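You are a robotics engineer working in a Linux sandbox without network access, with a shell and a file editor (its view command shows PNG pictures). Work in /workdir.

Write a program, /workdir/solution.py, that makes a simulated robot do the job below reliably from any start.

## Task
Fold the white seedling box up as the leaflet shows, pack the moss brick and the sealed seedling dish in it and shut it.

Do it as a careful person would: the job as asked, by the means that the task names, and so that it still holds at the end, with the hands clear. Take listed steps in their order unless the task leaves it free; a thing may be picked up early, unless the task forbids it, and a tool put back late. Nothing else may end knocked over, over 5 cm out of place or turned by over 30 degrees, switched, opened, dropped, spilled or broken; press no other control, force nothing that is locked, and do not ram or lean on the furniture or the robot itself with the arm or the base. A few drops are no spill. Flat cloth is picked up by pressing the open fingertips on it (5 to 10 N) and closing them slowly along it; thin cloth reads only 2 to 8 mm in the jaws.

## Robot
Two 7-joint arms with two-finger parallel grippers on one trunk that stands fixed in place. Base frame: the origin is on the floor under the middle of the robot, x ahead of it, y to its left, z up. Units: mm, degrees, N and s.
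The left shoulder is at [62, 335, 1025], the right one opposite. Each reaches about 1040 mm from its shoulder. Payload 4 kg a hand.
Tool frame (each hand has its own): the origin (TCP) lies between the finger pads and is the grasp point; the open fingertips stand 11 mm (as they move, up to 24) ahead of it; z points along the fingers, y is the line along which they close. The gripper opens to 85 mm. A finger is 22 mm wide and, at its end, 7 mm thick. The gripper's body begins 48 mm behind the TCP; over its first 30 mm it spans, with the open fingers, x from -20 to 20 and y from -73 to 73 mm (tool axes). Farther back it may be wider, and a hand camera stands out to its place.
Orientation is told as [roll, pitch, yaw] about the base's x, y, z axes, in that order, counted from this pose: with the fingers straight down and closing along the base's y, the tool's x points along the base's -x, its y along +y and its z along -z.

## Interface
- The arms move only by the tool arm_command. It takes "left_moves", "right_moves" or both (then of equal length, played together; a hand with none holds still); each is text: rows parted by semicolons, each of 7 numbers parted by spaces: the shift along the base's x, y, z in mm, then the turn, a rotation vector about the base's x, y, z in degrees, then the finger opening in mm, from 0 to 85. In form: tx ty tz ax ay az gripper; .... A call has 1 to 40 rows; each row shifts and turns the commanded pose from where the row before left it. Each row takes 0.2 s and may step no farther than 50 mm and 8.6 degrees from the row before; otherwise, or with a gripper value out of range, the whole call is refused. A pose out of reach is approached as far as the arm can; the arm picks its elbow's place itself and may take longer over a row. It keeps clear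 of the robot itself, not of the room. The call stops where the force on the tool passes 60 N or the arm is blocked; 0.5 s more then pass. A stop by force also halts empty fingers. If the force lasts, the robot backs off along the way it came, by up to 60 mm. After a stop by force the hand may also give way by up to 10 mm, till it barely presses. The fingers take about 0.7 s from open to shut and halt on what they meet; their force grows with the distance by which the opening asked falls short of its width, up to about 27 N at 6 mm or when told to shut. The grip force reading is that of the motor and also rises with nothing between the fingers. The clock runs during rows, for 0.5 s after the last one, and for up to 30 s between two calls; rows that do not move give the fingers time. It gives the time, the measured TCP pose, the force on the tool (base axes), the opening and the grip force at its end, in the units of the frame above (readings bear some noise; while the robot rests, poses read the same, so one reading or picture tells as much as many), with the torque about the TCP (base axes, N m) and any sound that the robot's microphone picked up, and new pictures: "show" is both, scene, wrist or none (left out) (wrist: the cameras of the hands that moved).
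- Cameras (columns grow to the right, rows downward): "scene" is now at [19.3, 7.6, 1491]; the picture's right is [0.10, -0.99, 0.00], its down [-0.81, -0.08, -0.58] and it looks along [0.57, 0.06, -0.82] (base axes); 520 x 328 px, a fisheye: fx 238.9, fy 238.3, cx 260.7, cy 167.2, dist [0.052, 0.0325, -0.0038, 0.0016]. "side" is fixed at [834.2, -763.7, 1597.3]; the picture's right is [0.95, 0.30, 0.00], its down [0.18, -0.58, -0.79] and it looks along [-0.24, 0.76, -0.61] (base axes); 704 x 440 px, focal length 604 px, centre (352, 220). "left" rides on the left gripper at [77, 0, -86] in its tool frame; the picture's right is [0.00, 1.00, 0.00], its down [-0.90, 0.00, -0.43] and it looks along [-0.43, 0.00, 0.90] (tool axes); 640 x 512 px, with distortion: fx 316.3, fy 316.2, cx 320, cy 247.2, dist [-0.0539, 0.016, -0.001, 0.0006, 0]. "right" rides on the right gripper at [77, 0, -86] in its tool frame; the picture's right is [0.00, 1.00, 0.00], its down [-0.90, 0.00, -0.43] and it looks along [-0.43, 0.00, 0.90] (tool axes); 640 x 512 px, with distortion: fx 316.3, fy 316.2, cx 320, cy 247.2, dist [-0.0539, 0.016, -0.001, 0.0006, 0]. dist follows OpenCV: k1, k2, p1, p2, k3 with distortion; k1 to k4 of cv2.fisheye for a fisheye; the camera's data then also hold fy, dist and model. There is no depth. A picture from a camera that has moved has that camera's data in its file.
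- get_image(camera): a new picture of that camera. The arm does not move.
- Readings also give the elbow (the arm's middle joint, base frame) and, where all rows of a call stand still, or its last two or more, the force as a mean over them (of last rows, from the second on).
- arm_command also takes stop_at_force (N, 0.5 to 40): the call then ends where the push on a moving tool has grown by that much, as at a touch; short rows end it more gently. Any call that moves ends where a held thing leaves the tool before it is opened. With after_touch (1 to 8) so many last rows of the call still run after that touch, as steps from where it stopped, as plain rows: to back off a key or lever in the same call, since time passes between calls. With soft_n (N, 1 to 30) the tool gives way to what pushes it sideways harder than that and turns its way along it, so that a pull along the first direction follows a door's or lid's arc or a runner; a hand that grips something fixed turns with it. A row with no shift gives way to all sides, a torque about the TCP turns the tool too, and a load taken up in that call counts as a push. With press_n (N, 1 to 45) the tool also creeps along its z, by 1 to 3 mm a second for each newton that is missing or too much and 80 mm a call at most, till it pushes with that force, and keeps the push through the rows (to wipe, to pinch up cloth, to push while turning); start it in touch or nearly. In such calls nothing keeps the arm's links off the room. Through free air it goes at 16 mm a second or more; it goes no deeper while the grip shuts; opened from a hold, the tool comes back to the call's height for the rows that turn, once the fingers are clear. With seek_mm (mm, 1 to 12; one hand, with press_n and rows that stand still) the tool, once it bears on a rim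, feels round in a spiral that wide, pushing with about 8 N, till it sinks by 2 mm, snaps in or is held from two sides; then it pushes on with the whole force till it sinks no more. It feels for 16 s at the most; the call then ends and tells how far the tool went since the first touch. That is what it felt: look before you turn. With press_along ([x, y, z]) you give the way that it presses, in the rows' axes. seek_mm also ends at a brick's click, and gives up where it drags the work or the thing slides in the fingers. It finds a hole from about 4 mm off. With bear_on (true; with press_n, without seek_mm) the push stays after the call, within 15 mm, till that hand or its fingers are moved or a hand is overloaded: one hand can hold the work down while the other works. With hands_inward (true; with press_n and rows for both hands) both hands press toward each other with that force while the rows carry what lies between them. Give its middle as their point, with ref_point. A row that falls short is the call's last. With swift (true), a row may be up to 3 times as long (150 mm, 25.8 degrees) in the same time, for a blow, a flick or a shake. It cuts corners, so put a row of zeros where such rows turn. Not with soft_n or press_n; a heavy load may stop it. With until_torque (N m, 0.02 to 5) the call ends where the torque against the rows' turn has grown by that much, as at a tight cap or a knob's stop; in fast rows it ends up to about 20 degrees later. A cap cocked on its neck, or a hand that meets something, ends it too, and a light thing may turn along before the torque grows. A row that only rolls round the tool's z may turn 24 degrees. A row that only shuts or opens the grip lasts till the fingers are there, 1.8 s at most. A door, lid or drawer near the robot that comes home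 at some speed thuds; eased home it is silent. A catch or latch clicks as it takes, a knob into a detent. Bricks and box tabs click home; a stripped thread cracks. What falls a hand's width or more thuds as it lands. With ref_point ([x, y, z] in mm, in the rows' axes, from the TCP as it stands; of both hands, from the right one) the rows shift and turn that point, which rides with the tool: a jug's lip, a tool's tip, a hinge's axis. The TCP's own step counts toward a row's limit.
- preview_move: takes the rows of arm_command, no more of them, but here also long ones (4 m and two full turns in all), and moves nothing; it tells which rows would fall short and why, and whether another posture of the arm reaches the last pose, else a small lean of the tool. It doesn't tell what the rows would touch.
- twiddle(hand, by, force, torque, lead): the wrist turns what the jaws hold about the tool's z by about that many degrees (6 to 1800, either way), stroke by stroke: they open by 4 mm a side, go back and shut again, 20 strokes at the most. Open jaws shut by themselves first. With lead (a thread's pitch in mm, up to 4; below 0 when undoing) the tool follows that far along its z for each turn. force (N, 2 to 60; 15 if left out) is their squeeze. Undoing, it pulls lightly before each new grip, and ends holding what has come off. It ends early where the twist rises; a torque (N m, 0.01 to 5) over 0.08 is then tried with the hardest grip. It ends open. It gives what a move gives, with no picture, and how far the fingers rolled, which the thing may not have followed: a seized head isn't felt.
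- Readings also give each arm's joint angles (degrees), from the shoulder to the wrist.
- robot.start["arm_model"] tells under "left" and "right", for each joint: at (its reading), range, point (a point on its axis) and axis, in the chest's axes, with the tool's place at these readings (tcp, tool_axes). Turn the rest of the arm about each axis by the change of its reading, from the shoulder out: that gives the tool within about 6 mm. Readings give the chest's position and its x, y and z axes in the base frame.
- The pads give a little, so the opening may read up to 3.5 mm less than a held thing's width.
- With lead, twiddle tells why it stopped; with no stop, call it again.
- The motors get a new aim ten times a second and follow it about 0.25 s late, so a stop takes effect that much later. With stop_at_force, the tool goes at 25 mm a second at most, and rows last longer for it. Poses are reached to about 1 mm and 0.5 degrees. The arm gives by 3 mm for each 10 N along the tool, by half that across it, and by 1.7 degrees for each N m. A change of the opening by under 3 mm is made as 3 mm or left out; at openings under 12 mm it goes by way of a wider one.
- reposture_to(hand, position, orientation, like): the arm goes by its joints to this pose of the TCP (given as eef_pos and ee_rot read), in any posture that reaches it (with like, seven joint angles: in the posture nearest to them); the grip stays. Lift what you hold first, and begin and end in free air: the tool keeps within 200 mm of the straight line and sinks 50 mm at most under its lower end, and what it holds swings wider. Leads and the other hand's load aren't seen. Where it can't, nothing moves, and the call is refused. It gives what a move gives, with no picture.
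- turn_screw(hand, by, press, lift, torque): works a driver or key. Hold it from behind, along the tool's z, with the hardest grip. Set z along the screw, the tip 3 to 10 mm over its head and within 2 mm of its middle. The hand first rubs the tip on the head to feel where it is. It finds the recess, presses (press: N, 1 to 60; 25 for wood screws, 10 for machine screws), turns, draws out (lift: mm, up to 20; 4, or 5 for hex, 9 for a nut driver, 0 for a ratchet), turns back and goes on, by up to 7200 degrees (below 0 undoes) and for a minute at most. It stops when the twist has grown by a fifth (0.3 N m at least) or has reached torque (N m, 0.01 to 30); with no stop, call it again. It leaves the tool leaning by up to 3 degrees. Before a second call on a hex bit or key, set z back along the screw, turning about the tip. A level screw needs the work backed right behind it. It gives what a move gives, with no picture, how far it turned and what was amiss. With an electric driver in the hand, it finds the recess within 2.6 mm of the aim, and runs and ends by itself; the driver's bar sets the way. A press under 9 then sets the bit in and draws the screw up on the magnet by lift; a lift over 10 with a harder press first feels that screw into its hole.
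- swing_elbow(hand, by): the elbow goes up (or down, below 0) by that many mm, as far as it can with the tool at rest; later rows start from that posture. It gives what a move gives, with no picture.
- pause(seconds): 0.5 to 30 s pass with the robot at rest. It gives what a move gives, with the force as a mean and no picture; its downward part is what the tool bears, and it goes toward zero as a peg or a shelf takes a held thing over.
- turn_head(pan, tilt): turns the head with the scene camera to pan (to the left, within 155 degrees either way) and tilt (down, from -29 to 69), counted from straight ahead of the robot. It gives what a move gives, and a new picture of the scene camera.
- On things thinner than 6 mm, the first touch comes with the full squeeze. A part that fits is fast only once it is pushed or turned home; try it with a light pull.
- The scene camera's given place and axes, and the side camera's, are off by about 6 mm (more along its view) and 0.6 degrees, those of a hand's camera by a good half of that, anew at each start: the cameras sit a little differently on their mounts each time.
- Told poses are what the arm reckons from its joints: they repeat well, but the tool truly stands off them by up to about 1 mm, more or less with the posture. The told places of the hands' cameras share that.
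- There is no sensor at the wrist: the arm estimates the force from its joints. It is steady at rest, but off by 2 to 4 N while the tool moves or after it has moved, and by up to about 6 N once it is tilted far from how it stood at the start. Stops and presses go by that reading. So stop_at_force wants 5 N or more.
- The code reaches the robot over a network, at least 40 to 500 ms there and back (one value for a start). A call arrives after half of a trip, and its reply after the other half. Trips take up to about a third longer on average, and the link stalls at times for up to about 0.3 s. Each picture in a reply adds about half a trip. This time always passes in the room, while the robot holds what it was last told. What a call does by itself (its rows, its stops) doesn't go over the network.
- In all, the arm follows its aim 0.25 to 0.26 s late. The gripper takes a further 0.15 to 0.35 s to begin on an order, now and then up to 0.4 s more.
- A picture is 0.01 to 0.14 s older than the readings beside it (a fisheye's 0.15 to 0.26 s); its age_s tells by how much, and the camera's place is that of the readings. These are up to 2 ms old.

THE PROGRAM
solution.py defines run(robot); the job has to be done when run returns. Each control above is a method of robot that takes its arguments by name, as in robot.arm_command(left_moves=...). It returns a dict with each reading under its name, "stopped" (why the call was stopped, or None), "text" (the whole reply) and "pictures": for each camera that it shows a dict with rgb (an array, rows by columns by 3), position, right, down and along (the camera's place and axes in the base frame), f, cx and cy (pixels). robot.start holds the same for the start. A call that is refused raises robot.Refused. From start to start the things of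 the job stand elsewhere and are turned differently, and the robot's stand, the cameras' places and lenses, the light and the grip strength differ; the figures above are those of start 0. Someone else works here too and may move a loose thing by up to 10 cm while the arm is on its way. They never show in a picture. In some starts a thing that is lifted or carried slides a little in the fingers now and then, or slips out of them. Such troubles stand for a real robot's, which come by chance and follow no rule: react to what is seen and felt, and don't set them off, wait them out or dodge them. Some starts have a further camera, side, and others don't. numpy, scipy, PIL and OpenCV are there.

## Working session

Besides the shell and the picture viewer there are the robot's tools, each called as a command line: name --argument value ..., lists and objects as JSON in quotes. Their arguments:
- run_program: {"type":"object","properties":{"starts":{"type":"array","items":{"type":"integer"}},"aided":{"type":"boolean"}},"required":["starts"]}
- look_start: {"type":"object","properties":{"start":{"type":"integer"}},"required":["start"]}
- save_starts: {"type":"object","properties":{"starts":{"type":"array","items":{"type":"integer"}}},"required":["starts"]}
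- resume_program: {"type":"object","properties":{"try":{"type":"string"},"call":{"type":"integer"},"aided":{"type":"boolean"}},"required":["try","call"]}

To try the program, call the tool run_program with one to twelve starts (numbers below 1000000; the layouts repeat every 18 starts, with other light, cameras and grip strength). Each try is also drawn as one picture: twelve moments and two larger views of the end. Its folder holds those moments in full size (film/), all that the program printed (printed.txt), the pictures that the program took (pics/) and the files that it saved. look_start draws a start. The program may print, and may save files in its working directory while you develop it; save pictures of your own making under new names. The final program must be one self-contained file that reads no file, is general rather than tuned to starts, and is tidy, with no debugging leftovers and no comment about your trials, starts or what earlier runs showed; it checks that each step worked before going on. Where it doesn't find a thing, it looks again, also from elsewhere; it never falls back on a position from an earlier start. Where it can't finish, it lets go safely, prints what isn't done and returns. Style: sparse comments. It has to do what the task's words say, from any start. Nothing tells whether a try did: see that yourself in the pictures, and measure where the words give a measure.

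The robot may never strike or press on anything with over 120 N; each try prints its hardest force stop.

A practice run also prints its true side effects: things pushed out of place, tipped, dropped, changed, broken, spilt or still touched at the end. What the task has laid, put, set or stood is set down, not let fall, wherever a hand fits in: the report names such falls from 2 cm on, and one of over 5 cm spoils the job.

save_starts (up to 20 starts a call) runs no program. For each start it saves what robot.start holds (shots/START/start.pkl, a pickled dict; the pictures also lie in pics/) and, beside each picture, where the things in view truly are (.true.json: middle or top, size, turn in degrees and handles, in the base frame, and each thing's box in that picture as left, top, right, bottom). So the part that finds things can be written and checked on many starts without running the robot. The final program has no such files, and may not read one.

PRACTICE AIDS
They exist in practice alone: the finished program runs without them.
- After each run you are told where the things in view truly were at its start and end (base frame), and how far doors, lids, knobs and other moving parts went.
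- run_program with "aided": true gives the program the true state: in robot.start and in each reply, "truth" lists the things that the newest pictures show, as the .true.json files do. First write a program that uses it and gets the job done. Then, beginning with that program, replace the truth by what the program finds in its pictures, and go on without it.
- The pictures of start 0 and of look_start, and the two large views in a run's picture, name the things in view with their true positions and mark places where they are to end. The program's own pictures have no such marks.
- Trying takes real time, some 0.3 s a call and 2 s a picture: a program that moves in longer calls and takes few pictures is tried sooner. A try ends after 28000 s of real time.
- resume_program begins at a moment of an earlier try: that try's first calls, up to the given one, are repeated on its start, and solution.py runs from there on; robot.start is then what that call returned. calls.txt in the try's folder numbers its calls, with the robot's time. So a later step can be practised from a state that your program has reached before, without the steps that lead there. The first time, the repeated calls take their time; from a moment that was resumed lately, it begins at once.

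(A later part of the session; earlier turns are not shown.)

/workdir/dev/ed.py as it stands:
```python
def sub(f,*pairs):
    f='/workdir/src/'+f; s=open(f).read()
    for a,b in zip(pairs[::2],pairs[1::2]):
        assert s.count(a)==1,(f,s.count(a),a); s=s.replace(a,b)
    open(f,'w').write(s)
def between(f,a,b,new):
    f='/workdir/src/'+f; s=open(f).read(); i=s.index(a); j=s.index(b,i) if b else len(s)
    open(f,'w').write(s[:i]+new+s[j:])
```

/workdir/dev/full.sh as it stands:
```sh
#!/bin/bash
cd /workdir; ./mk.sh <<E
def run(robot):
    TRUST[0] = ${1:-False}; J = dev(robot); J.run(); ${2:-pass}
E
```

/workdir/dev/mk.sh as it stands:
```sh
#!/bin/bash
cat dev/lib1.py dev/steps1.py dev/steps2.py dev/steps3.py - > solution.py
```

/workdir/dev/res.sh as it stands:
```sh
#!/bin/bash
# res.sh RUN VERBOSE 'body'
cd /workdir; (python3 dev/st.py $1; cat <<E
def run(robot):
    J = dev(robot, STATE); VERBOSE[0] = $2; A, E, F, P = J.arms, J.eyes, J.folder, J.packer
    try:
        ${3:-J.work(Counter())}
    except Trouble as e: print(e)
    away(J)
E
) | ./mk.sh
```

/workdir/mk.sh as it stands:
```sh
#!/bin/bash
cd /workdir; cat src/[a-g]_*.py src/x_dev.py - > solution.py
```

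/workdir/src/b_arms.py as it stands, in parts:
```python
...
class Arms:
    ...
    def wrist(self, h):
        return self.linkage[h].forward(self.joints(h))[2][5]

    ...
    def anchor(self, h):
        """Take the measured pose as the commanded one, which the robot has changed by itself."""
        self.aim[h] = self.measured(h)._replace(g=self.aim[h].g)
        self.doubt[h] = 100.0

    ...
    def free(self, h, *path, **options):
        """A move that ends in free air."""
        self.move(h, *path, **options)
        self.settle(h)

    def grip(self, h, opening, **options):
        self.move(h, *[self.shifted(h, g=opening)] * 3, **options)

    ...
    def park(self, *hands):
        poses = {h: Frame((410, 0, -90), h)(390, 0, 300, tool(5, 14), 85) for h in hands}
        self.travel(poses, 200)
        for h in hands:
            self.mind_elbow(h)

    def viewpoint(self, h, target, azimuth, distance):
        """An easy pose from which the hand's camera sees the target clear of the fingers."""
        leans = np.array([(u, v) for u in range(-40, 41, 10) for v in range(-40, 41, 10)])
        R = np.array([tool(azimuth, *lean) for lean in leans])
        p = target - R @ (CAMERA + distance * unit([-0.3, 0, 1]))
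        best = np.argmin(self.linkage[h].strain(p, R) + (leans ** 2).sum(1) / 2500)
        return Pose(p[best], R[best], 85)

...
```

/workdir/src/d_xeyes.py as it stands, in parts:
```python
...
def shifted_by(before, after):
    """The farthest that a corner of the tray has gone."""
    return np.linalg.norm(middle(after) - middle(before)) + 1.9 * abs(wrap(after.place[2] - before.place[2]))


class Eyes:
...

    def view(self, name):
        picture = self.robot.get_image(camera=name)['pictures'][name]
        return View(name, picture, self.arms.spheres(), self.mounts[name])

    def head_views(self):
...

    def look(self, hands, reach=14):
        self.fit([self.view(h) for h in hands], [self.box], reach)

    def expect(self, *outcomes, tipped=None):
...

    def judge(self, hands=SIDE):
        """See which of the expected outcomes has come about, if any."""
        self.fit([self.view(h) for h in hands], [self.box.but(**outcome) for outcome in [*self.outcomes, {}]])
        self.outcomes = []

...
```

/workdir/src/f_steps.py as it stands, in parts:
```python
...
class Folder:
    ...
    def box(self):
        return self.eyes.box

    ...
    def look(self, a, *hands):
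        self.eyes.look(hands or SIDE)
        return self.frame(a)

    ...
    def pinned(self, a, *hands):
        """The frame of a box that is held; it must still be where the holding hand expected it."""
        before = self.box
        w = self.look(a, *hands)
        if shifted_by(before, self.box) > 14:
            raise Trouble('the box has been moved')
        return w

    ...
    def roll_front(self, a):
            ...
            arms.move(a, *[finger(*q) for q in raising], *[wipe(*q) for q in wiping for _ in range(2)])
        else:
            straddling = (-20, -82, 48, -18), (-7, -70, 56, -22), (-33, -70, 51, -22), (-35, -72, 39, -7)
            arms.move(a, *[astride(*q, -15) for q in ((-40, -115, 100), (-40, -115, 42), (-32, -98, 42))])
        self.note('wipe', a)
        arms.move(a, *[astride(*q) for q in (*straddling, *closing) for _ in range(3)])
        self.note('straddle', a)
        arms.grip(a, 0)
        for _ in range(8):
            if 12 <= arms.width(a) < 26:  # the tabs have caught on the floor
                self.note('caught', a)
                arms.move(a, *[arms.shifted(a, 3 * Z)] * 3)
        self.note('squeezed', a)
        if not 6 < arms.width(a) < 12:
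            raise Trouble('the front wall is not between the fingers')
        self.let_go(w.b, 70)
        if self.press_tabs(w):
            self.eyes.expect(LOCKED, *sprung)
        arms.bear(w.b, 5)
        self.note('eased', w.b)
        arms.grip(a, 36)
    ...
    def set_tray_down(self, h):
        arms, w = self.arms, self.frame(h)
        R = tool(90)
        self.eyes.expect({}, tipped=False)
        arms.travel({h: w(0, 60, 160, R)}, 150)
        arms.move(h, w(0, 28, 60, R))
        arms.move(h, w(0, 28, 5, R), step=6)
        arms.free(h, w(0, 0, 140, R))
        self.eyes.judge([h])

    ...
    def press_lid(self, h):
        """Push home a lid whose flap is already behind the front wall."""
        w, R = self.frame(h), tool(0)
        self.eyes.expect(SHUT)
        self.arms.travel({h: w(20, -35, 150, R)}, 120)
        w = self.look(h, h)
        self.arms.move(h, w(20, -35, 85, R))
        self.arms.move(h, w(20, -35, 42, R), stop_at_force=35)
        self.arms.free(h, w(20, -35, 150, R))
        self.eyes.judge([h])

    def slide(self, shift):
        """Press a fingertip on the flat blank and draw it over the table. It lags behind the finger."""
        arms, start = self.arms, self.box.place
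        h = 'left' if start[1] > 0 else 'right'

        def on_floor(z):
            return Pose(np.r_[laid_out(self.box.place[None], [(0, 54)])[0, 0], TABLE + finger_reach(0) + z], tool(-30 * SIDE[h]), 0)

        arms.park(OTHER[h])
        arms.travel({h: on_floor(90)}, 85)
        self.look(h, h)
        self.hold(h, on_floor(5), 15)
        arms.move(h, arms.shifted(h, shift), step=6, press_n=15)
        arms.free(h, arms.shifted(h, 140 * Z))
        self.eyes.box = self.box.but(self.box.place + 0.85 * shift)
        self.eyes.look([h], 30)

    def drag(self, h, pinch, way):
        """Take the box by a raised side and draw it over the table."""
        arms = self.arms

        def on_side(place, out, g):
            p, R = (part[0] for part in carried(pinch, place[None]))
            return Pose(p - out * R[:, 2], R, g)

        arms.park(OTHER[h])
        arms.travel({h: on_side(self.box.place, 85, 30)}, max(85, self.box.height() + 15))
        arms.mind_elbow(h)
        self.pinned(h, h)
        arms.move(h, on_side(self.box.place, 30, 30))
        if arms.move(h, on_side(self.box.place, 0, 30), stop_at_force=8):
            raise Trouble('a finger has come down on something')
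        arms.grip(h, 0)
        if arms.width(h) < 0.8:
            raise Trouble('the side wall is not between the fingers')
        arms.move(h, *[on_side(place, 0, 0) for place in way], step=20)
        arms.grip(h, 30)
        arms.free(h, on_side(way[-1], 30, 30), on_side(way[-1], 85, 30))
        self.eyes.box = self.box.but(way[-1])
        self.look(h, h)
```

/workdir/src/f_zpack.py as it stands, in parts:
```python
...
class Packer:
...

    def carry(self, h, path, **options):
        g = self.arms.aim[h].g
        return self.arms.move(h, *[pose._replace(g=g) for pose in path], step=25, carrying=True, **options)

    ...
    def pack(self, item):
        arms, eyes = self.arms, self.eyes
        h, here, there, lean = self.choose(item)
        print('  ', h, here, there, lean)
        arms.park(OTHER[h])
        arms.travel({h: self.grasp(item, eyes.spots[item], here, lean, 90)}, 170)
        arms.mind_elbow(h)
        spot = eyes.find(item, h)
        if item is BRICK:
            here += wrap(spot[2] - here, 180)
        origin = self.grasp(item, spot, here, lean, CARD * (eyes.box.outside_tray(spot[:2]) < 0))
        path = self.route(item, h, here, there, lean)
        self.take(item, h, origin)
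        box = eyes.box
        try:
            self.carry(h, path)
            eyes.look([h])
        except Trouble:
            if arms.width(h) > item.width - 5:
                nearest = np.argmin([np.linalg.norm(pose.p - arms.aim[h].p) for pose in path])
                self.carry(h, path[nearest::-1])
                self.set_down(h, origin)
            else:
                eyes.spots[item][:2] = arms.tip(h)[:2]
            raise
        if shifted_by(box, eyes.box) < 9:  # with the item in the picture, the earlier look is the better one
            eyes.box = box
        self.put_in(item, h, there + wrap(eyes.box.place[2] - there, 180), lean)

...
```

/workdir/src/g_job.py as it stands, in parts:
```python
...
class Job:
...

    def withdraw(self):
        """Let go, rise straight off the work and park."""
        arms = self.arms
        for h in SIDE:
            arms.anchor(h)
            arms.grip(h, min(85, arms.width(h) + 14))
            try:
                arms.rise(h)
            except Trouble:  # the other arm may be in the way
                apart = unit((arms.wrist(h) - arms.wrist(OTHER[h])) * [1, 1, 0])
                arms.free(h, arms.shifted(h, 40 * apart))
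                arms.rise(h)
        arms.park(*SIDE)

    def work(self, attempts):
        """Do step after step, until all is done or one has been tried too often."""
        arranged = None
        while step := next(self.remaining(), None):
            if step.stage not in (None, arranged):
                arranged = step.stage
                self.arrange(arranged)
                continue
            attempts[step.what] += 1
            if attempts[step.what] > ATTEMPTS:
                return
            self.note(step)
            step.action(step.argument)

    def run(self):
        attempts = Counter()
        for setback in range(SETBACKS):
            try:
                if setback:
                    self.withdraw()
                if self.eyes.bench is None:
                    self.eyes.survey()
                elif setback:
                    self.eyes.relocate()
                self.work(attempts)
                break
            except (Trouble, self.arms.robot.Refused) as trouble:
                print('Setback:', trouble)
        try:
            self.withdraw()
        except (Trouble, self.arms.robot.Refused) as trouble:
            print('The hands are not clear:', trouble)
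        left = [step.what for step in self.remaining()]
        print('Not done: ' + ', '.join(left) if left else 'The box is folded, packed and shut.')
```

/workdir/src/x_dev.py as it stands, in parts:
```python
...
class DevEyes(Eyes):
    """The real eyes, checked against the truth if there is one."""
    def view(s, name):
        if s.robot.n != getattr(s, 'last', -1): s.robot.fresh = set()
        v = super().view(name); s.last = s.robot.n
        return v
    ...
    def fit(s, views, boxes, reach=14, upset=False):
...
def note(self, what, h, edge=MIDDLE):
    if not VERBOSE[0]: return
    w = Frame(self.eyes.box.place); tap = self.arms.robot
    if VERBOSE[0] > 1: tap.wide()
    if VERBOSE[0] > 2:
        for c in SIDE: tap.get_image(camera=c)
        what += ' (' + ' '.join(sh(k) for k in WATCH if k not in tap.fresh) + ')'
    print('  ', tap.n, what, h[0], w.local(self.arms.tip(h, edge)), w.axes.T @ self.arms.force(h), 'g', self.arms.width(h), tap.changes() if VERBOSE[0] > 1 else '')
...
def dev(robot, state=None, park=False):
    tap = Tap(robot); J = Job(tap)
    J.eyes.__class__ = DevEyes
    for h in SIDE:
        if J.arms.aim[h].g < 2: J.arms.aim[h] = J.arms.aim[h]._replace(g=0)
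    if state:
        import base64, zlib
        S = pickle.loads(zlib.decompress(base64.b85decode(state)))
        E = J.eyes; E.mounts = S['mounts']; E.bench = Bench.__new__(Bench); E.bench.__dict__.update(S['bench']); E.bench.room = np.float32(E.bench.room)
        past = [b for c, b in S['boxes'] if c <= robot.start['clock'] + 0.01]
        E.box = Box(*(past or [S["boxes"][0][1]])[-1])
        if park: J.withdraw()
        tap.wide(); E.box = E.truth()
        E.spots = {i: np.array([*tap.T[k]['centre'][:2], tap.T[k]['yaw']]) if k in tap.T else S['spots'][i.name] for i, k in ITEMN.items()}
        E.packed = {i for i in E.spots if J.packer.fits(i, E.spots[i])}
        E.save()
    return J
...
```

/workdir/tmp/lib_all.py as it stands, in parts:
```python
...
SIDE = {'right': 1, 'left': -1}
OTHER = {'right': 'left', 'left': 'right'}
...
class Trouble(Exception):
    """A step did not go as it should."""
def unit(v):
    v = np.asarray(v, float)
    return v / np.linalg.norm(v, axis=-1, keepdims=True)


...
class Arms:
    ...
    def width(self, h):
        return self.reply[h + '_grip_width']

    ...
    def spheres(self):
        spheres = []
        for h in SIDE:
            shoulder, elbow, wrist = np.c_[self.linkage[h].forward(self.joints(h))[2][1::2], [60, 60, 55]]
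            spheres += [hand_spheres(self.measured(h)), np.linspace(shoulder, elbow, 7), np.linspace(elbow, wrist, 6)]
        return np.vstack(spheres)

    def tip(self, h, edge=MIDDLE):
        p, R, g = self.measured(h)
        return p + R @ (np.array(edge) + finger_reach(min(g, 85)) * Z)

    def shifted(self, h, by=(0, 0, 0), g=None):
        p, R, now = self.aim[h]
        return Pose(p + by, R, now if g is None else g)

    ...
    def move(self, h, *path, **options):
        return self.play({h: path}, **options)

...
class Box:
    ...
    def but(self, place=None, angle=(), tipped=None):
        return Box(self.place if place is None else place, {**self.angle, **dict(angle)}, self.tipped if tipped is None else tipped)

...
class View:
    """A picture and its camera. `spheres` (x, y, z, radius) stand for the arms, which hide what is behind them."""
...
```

```bash
cd /workdir; for r in 135_start34 141_start37 147_start42 150_start42; do echo $r; grep -E "wipe|straddle|caught|squeezed" runs/$r/printed.txt | cut -c1-140 | head -14; done; grep -E "straddle|squeez" runs/1[0-3]*/printed.txt | grep TOP | cut -c6-140 | tail -40
```

```text
135_start34
   11 wipe r [ 25.9 -35.2  52.7] [ 1.5 -3.8  5.9] g 0.0 FRO 91 INN 39 lfe 99 rfe 99 TOP 46
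   13 straddle r [ 26.8 -59.9  22.7] [1.1 0.2 9.9] g 19.2 FRO 88 INN 59 lfe 90 rfe 90 TOP 98
   15 caught r [ 26.9 -60.1  22.7] [ 0.7 -0.3 10.4] g 18.9 INN 61
   17 caught r [ 27.  -60.3  22.7] [1.4 1.3 3.7] g 18.9 @472,-264,-36 TOP 96
   19 caught r [ 26.8 -60.7  23.1] [ 3.   1.  -2.8] g 18.9 
   21 caught r [ 26.6 -62.   23.9] [ 3.1  0.8 -7.7] g 17.7 INN 70 TOP 90
   23 caught r [ 26.8 -63.4  28.3] [ 2.3 -4.1 -8.5] g 14.8 BAC 2 INN 90 TOP 78
   25 squeezed r [ 27.4 -64.5  29.8] [  4.3  -2.5 -12.4] g 9.5 INN 110 TOP 70
141_start37
Setback: the right back ear has caught
147_start42
   13 wipe () r [ 25.7 -37.7  53.8] [ 0.9 -2.2  4.9] g 0.0 FRO 91 INN 67 lfe 90 rfe 90 TOP 19
   18 straddle () r [ 27.2 -57.6  20.8] [-1.8  8.4  3.3] g 18.5 INN 137
   22 caught () r [ 27.3 -59.   20.3] [-1.5  6.9  2.9] g 16.1 INN 133 TOP 30
   26 caught () r [ 27.5 -60.8  20. ] [-1.4  5.3 -0.5] g 12.7 INN 127 TOP 46
   30 squeezed () r [ 27.5 -62.5  19.8] [-2.5  5.1 -6.5] g 9.6 INN 123 TOP 56
150_start42
   11 wipe r [ 28.  -65.9  38. ] [-0.9  0.3  1.3] g 66.0 
   13 straddle r [ 27.5 -60.1  19.8] [-0.9  4.6  0.2] g 17.2 FRO 91 INN 131 lfe 90 rfe 90 TOP 32
   15 caught r [ 27.6 -60.8  19.5] [-0.9  5.9  1.7] g 12.0 INN 128 TOP 45
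   17 squeezed r [ 27.5 -61.9  19.6] [-2.4  5.6 -5.1] g 9.6 INN 124 TOP 54
100_start22/printed.txt:   39 straddle r [ 25.7 -51.8  43.3] [-1.1  1.1 20.1] g 39.0 INN 73 ls 78 TOP 25
100_start22/printed.txt:   41 straddle r [ 26.4 -57.6  34.4] [-1.3 -1.7 10.5] g 30.4 FRO 89 INN 57 lfe 98 ls 73 TOP 21
104_start33/printed.txt:   132 straddle r [ 27.3 -56.8  35.9] [ 0.9 -1.2  9. ] g 31.6 FRO 88 INN 60 lfe 98 rfe 98 TOP 9
105_start22/printed.txt:   42 straddle r [ 26.8 -49.4  48.8] [-1.9  5.  11.9] g 44.5 FRO 88 INN 68 lfe 105 TOP 24
105_start22/printed.txt:   44 straddle r [ 26.6 -50.2  45.4] [-2.8  3.6 22.4] g 38.4 FRO 92 INN 76 lfe 110 ls 78 TOP 19
105_start22/printed.txt:   48 straddle r [ 28.4 -54.8  48.4] [-0.3 -0.8 31.8] g 20.8 ls 80 TOP 24
105_start22/printed.txt:   52 squeezed r [ 28.7 -58.   50.1] [ 0.1 -5.3 33.8] g 0.0 INN 39 lfe 116 TOP 52
108_start33/printed.txt:   125 straddle r [ 26.7 -44.4  53.9] [ 0.9 -1.5  0.7] g 18.9 INN 58 lfe 90 rfe 90 TOP 32
108_start33/printed.txt:   131 straddle r [ 26.8 -54.5  44.3] [ 0.6 -0.3  5.1] g 43.2 INN 68 TOP 39
108_start33/printed.txt:   133 straddle r [ 27.4 -55.9  36.8] [-0.3 -0.2  2. ] g 35.1 INN 79 TOP 44
108_start33/printed.txt:   138 straddle r [ 28.1 -60.3  33.1] [1.3 0.9 2.8] g 19.2 INN 112 TOP 35
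108_start33/printed.txt:   140 straddle r [ 27.9 -60.9  32.8] [1.9 2.4 1.5] g 13.2 FRO 90 INN 127 TOP 32
108_start33/printed.txt:   142 squeezed r [ 27.9 -61.4  32.7] [2.6 2.7 0.5] g 10.8 INN 131 TOP 35
110_start33/printed.txt:   23 straddle r [ 27.6 -44.4  53.7] [ 0.6 -1.4  1.2] g 18.9 INN 53 lfe 94 rfe 92 TOP 39
110_start33/printed.txt:   29 straddle r [ 27.5 -55.4  44.1] [1.1 1.  3.3] g 42.4 INN 56 TOP 50
110_start33/printed.txt:   31 straddle r [ 27.9 -56.5  35.4] [4.  2.  3.4] g 35.6 INN 64 ls 85 rfe 90 TOP 58
110_start33/printed.txt:   33 straddle r [ 28.  -57.7  33. ] [-0.7  4.7  2.3] g 26.7 FRO 86 INN 70 lfe 89 TOP 63
110_start33/printed.txt:   35 straddle r [ 28.  -60.8  33. ] [-1.   3.1  1.7] g 18.9 INN 88 TOP 60
110_start33/printed.txt:   37 straddle r [ 28.  -62.   32.9] [-1.4  2.6  0.9] g 14.3 FRO 88 INN 101 TOP 58
111_start33/printed.txt:   22 straddle r [ 27.8 -53.5  41.5] [ 3.5 -0.6  1.7] g 42.4 INN 58 lfe 90 rfe 90 TOP 51
111_start33/printed.txt:   25 straddle r [ 27.7 -57.9  30.9] [2.7 1.1 2.2] g 27.3 FRO 85 INN 65 TOP 73
111_start33/printed.txt:   30 squeezed r [ 28.2 -62.5  30.8] [ 2.8 -3.3  3.3] g 9.2 FRO 91 INN 119 TOP 61
112_start33/printed.txt:   22 straddle r [ 27.6 -58.5  44.6] [ 2.6 -0.3  2.6] g 42.1 INN 53 lfe 90 rfe 90 TOP 53
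112_start33/printed.txt:   25 straddle r [ 28.1 -61.7  33.6] [0.5 2.1 0. ] g 26.5 FRO 85 INN 63 TOP 76
112_start33/printed.txt:   29 squeezed r [ 28.  -63.   35.1] [ 1.2  3.  -1.4] g 9.2 FRO 90 INN 114 TOP 66
113_start33/printed.txt:   19 straddle r [ 28.3 -56.4  24.4] [0.6 3.9 1.4] g 30.0 FRO 87 INN 53 lfe 89 rfe 90 TOP 88
113_start33/printed.txt:   23 squeezed r [ 28.6 -61.   23.9] [ 1.4  4.7 -0.3] g 15.7 INN 82 TOP 82
115_start22/printed.txt:   13 straddle r [ 27.1 -61.9  34.3] [-0.2  1.2  5.9] g 15.7 FRO 88 INN 50 lfe 90 rfe 90 TOP 98
116_start22/printed.txt:   13 straddle r [ 26.4 -56.7  54. ] [ 1.2 -0.   3.1] g 45.4 FRO 88 INN 34 lfe 90 rfe 90 TOP 60
121_start22/printed.txt:   35 straddle r [ 27.3 -61.8  32.9] [0.2 1.7 3.5] g 14.4 INN 137 TOP 15
126_start22/printed.txt:   16 squeezed r [ 26.9 -64.1  21.2] [ 1.9 -0.5 -1.6] g 9.9 INN 126 TOP 50
127_start22/printed.txt:   13 straddle r [ 28.1 -61.6  19.5] [0.8 2.3 1.4] g 16.3 @503,32,-40 FRO 89 INN 115 TOP 50
127_start22/printed.txt:   15 squeezed r [ 28.2 -64.4  19.1] [ 0.8 -3.1  0.8] g 9.3 INN 122 TOP 56
134_start34/printed.txt:   47 squeezed r [ 27.8 -66.9  22.8] [ 2.5 -0.4 -8.9] g 9.5 @472,-268,-36 INN 110 TOP 70
135_start34/printed.txt:   13 straddle r [ 26.8 -59.9  22.7] [1.1 0.2 9.9] g 19.2 FRO 88 INN 59 lfe 90 rfe 90 TOP 98
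135_start34/printed.txt:   25 squeezed r [ 27.4 -64.5  29.8] [  4.3  -2.5 -12.4] g 9.5 INN 110 TOP 70
```

```bash
cd /workdir; cp -r src dev/src_bak7; cat > tmp/e.py <<'E'
import sys; sys.path.insert(0,'dev')
from ed import *
sub('f_steps.py','''        for _ in range(8):
            if 12 <= arms.width(a) < 26:  # the tabs have caught on the floor
                self.note('caught', a)
                arms.move(a, *[arms.shifted(a, 3 * Z)] * 3)
''','''        for by in (-3, -3, 6, 3, 3, 3, 3, 3, 3):  # the inner wall may stick on the ears, or its tabs on the floor
            if 12 <= arms.width(a) < 26:
                self.note('caught', a)
                arms.move(a, *[arms.shifted(a, by * Z)] * 3)
''')
sub('d_xeyes.py','''    def view(self, name):
        picture = self.robot.get_image(camera=name)['pictures'][name]
        return View(name, picture, self.arms.spheres(), self.mounts[name])
''','''    def view(self, name, held=()):
        picture = self.robot.get_image(camera=name)['pictures'][name]
        return View(name, picture, np.vstack([self.arms.spheres(), *held]), self.mounts[name])
''','''    def look(self, hands, reach=14):
        self.fit([self.view(h) for h in hands], [self.box], reach)
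''','''    def look(self, hands=SIDE, reach=14, held=()):
        self.fit([self.view(h, held) for h in hands], [self.box], reach)
''','''    def judge(self, hands=SIDE):''','''    def judge(self):''','[self.view(h) for h in hands], [self.box.but(**outcome)','[self.view(h) for h in SIDE], [self.box.but(**outcome)')
sub('x_dev.py','def view(s, name):','def view(s, name, held=()):','super().view(name);','super().view(name, held);')
sub('f_zpack.py','''        box = eyes.box
        try:
            self.carry(h, path)
            eyes.look([h])
''','''        try:
            self.carry(h, path)
            eyes.look(held=self.in_hand(item, h))
''','''        if shifted_by(box, eyes.box) < 9:  # with the item in the picture, the earlier look is the better one
            eyes.box = box
''','','''        eyes.look([h])
        spot = eyes.find''','''        eyes.look()
        spot = eyes.find''','''    def carry(self''','''    def in_hand(self, item, h):
        """The item as spheres, for what it hides from the cameras."""
        along = unit(self.arms.aim[h].R[:, 0] * [1, 1, 0]) * (item.length - item.width)
        return [np.r_[self.arms.tip(h) + 6 * Z + share * along, item.width / 2 + 5] for share in (-0.65, 0, 0.65)]

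    def carry(self''')
s=open('src/f_steps.py').read().replace('judge([h])','judge()').replace("self.eyes.look([h], 30)","self.eyes.look(reach=30)").replace("self.look(h, h)","self.look(h)").replace("self.pinned(h, h)","self.pinned(h)")
open('src/f_steps.py','w').write(s)
E
python3 tmp/e.py; dev/res.sh 155_start52 2 'F.roll_front("right")'
```

```text
(no output)
```

resume_program --try "runs/155_start52" --call 123 --aided true

```text
start 52: the program ran to its end; ended at 391 s after 46 calls; force stops 0; side effects: none; picture: runs/159_start52/film.png
truly, at the start (base frame, mm): white seedling box middle [383.0, -232.0, 741.0], turned -115.0 degrees; moss brick middle [332.0, -479.0, 748.0], turned 49.0 degrees; white seedling box inside top [384.0, -232.0, 743.0], turned -115.0 degrees; sealed seedling dish middle [600.0, -475.0, 748.0], turned 46.0 degrees; clear dome middle [505.0, -640.0, 790.0], turned -90.0 degrees; red vent plug middle [345.0, -585.0, 750.0], turned 90.0 degrees; red vent plug middle [345.0, -650.0, 750.0], turned 90.0 degrees; white seedling box left front ear middle [347.0, -97.0, 741.0], turned to -0.0 degrees (shut 90.0, open 0.0); black gauge tube middle [375.0, -720.0, 762.0], turned 90.0 degrees; white seedling box left side middle [428.0, -135.0, 741.0], turned to 0.0 degrees (shut 90.0, open 0.0); orange float middle [305.0, -720.0, 773.0], turned 90.0 degrees; white seedling box right back ear middle [416.0, -365.0, 741.0], turned to 0.0 degrees (shut 90.0, open 0.0); white seedling box right lid wing middle [497.0, -393.0, 741.0], turned to 0.0 degrees (shut 90.0, open 0.0); white seedling box front wall middle [304.0, -195.0, 741.0], turned to -0.0 degrees (shut 90.0, open 0.0); white seedling box wall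 top middle [282.0, -185.0, 741.0], turned to -0.0 degrees (shut 90.0, open 0.0); white seedling box inner wall middle [261.0, -175.0, 741.0], turned to 0.0 degrees (shut 90.0, open 0.0)
truly, at the end (base frame, mm): white seedling box middle [472.0, -287.0, 742.0], turned -35.0 degrees; moss brick middle [332.0, -479.0, 748.0], turned 49.0 degrees; white seedling box inside top [473.0, -286.0, 743.0], turned -35.0 degrees; sealed seedling dish middle [600.0, -475.0, 748.0], turned 46.0 degrees; white seedling box right front ear middle [485.0, -374.0, 761.0], turned to 89.5 degrees (shut 90.0, open 0.0); white seedling box wall top middle [435.0, -339.0, 782.0], turned to 92.9 degrees (shut 90.0, open 0.0); white seedling box left side middle [401.0, -238.0, 762.0], turned to 91.9 degrees (shut 90.0, open 0.0); white seedling box right side middle [542.0, -336.0, 762.0], turned to 91.8 degrees (shut 90.0, open 0.0); white seedling box front wall middle [433.0, -342.0, 762.0], turned to 89.3 degrees (shut 90.0, open 0.0); white seedling box inner wall middle [438.0, -336.0, 762.0], turned to 86.1 degrees (shut 90.0, open 0.0); white seedling box left back ear middle [457.0, -199.0, 761.0], turned to 87.1 degrees (shut 90.0, open 0.0); white seedling box right back ear middle [560.0, -270.0, 761.0], turned to 86.6 degrees (shut 90.0, open 0.0); white seedling box back wall middle [522.0, -216.0, 742.0], turned to -0.0 degrees (shut 90.0, open 0.0); white seedling box left lid wing middle [490.0, -91.0, 742.0], turned to 0.0 degrees (shut 90.0, open 0.0); white seedling box lid middle [568.0, -148.0, 742.0], turned to -0.0 degrees (shut 90.0, open 0.0); white seedling box right lid wing middle [650.0, -202.0, 742.0], turned to 0.0 degrees (shut 90.0, open 0.0)
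truly, parts that move: white seedling box left front ear turns from 90 (shut) to 0 (open) degrees: -0 at the start, -0 to 90.2 on the way, 89.5 at the end; white seedling box left side turns from 90 (shut) to 0 (open) degrees: 0 at the start, 0 to 92.2 on the way, 91.9 at the end; white seedling box right back ear turns from 90 (shut) to 0 (open) degrees: 0 at the start, 0 to 86.7 on the way, 86.6 at the end; white seedling box right lid wing turns from 90 (shut) to 0 (open) degrees: 0 at the start, 0 to 0 on the way, 0 at the end; white seedling box front wall turns from 90 (shut) to 0 (open) degrees: -0 at the start, -0 to 90.8 on the way, 89.3 at the end; white seedling box wall top turns from 90 (shut) to 0 (open) degrees: -0 at the start, -0 to 94.6 on the way, 92.9 at the end; white seedling box inner wall turns from 90 (shut) to 0 (open) degrees: 0 at the start, 0 to 138.7 on the way, 86.1 at the end; white seedling box left back ear turns from 90 (shut) to 0 (open) degrees: 87.1 at the start, 87.1 to 87.1 on the way, 87.1 at the end
  4 @466,-281,-36 FRO 38 INN 30 lbe 87 lfe 88 ls 92 rbe 87 rfe 88 rs 92
  9 @468,-284,-36 
   11 wipe r [ 26.2 -36.5  52.8] [ 0.2 -2.9  3.8] g 0.0 FRO 91 INN 72 lfe 90 rfe 90 TOP 16
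  STOP 12 stopped in row 25 (right hand): the held thing left the tool; the commanded pose is now th
   14 straddle r [ 27.2 -60.3  19.5] [0.4 8.9 1.8] g 20.0 @469,-286,-36 INN 138
   16 caught r [ 27.1 -62.   19.3] [0.8 5.5 3.8] g 17.0 INN 135 TOP 25
   18 caught r [ 27.3 -62.9  18.6] [0.1 4.6 8.6] g 15.5 INN 133 TOP 31
   20 caught r [ 27.4 -64.9  16.7] [-1.   1.2 12.1] g 12.6 INN 128 TOP 45
   22 squeezed r [ 27.5 -65.6  15.9] [ 1.4  0.6 -0.5] g 10.0 INN 124 TOP 53
   28 press r [ 31.  -65.3   5.8] [ 2.3 -6.8 36.2] g 9.2 @472,-288,-36 INN 110 TOP 70
   30 press r [ 31.2 -65.3   5.7] [ 9.  -1.2  2.7] g 9.2 
   33 eased r [ 30.  -65.1   6.8] [5.7 0.9 4.7] g 14.1 INN 106 TOP 72
  !! 34 heard: click, click
   36 press r [ 29.7 -65.5   5.7] [ 0.3 -7.2 43.9] g 9.6 @473,-290,-35 INN 86 TOP 94
   38 press r [ 29.9 -65.6   5.7] [ 6.6 -1.1  2.8] g 9.6 
   40 eased l [-52.7 -62.1  43.9] [-0.5 -0.9  5.3] g 0.0 @472,-288,-35
```

```bash
cd /workdir; cat > tmp/e.py <<'E'
import sys; sys.path.insert(0,'dev')
from ed import *
sub('f_steps.py','(-3, -3, 6, 3, 3, 3, 3, 3, 3)','(-4, -4, 8, 3, 3, 3, 3, 3)')
between('g_job.py','    def withdraw(self):','    def work(','')
s=open('src/g_job.py').read().replace('self.withdraw()','self.arms.withdraw()'); open('src/g_job.py','w').write(s)
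sub('x_dev.py','J.withdraw()','J.arms.withdraw()')
sub('b_arms.py','''    def viewpoint(''','''    def withdraw(self):
        """Let go, rise straight off the work and park. A hand that meets the other arm gives way and waits its turn."""
        for h in SIDE:
            self.anchor(h)
            self.grip(h, min(85, self.width(h) + 14))
        for move in (self.rise, self.park):
            waiting = list(SIDE)
            for _ in range(8):
                h = waiting.pop(0)
                try:
                    move(h)
                except Trouble:
                    waiting.append(h)
                    self.free(h, self.shifted(h, 40 * unit((self.wrist(h) - self.wrist(OTHER[h])) * [1, 1, 0])))
                if not waiting:
                    break
            else:
                raise Trouble('the arms are in each other\\'s way')

    def viewpoint(''')
sub('b_arms.py',"'the arms are in each other\\'s way'",'"the arms are in each other\'s way"')
E
python3 tmp/e.py; dev/res.sh 155_start57 0 'A.withdraw(); print(A.aim["left"].p, A.aim["right"].p)'
```

```text
(no output)
```

resume_program --try "runs/155_start57" --call 72 --aided true

```text
start 57: the program ran to its end; ended at 237 s after 10 calls; force stops 0; side effects: none; picture: runs/160_start57/film.png
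truly, at the start (base frame, mm): white seedling box middle [434.0, 136.0, 741.0], turned -75.0 degrees; moss brick middle [615.0, -51.0, 748.0], turned -32.0 degrees; white seedling box inside top [436.0, 136.0, 743.0], turned -75.0 degrees; sealed seedling dish middle [743.0, 52.0, 748.0], turned -26.0 degrees; white seedling box left back ear middle [490.0, 261.0, 741.0], turned to 0.0 degrees (shut 90.0, open 0.0); white seedling box left side middle [406.0, 239.0, 741.0], turned to 0.0 degrees (shut 90.0, open 0.0); white seedling box left lid wing middle [574.0, 274.0, 741.0], turned to 0.0 degrees (shut 90.0, open 0.0); white seedling box back wall middle [518.0, 158.0, 741.0], turned to -0.0 degrees (shut 90.0, open 0.0); red vent plug middle [693.0, -134.0, 750.0], turned 135.0 degrees; white seedling box lid middle [597.0, 180.0, 741.0], turned to -0.0 degrees (shut 90.0, open 0.0); white seedling box left front ear middle [320.0, 216.0, 741.0], turned to -0.0 degrees (shut 90.0, open 0.0); white seedling box front wall middle [350.0, 113.0, 741.0], turned to -0.0 degrees (shut 90.0, open 0.0); red vent plug middle [739.0, -180.0, 750.0], turned 135.0 degrees; white seedling box right side middle [462.0, 32.0, 741.0], turned to 0.0 degrees (shut 90.0, open 0.0); white seedling box lid flap middle [672.0, 200.0, 741.0], turned to 0.0 degrees (shut 90.0, open 0.0); white seedling box wall top middle [327.0, 107.0, 741.0], turned to -0.0 degrees (shut 90.0, open 0.0)
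truly, at the end (base frame, mm): white seedling box middle [490.0, 111.0, 742.0], turned -45.0 degrees; moss brick middle [615.0, -51.0, 748.0], turned -32.0 degrees; white seedling box inside top [491.0, 113.0, 743.0], turned -45.0 degrees; sealed seedling dish middle [743.0, 52.0, 748.0], turned -26.0 degrees; white seedling box left back ear middle [475.0, 239.0, 763.0], turned to -44.0 degrees (shut 90.0, open 0.0); white seedling box left lid wing middle [542.0, 302.0, 742.0], turned to 0.0 degrees (shut 90.0, open 0.0); white seedling box left side middle [430.0, 171.0, 762.0], turned to 94.8 degrees (shut 90.0, open 0.0); white seedling box left front ear middle [360.0, 126.0, 763.0], turned to -44.0 degrees (shut 90.0, open 0.0); white seedling box lid middle [609.0, 232.0, 742.0], turned to -0.1 degrees (shut 90.0, open 0.0); white seedling box back wall middle [551.0, 173.0, 742.0], turned to 0.0 degrees (shut 90.0, open 0.0); white seedling box lid flap middle [664.0, 287.0, 742.0], turned to -0.0 degrees (shut 90.0, open 0.0); box leaflet middle [764.0, 398.0, 873.0], turned -49.0 degrees
truly, parts that move: white seedling box left back ear turns from 90 (shut) to 0 (open) degrees: 0 at the start, -44 to 0 on the way, -44 at the end; white seedling box left side turns from 90 (shut) to 0 (open) degrees: 0 at the start, 0 to 94.8 on the way, 94.8 at the end; white seedling box left lid wing turns from 90 (shut) to 0 (open) degrees: 0 at the start, 0 to 0 on the way, 0 at the end; white seedling box back wall turns from 90 (shut) to 0 (open) degrees: -0 at the start, -0 to -0 on the way, 0 at the end; white seedling box lid turns from 90 (shut) to 0 (open) degrees: -0 at the start, -0.1 to -0 on the way, -0.1 at the end; white seedling box left front ear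 turns from 90 (shut) to 0 (open) degrees: -0 at the start, -44 to -0 on the way, -44 at the end; white seedling box front wall turns from 90 (shut) to 0 (open) degrees: -0 at the start, -0 to 0.2 on the way, 0.2 at the end; white seedling box right side turns from 90 (shut) to 0 (open) degrees: 0 at the start, 0 to 91 on the way, 91 at the end
  !! 4 right hand out of reach, approached as far as the arm can: row 1 (row 1: the arm would meet the other arm; short by 19.0 mm and 0.0 degrees)
[ 410.   393.1 1050.5] [ 408.2 -390.9 1053.9]
```

```bash
cd /workdir; dev/full.sh True
```

```text
(no output)
```

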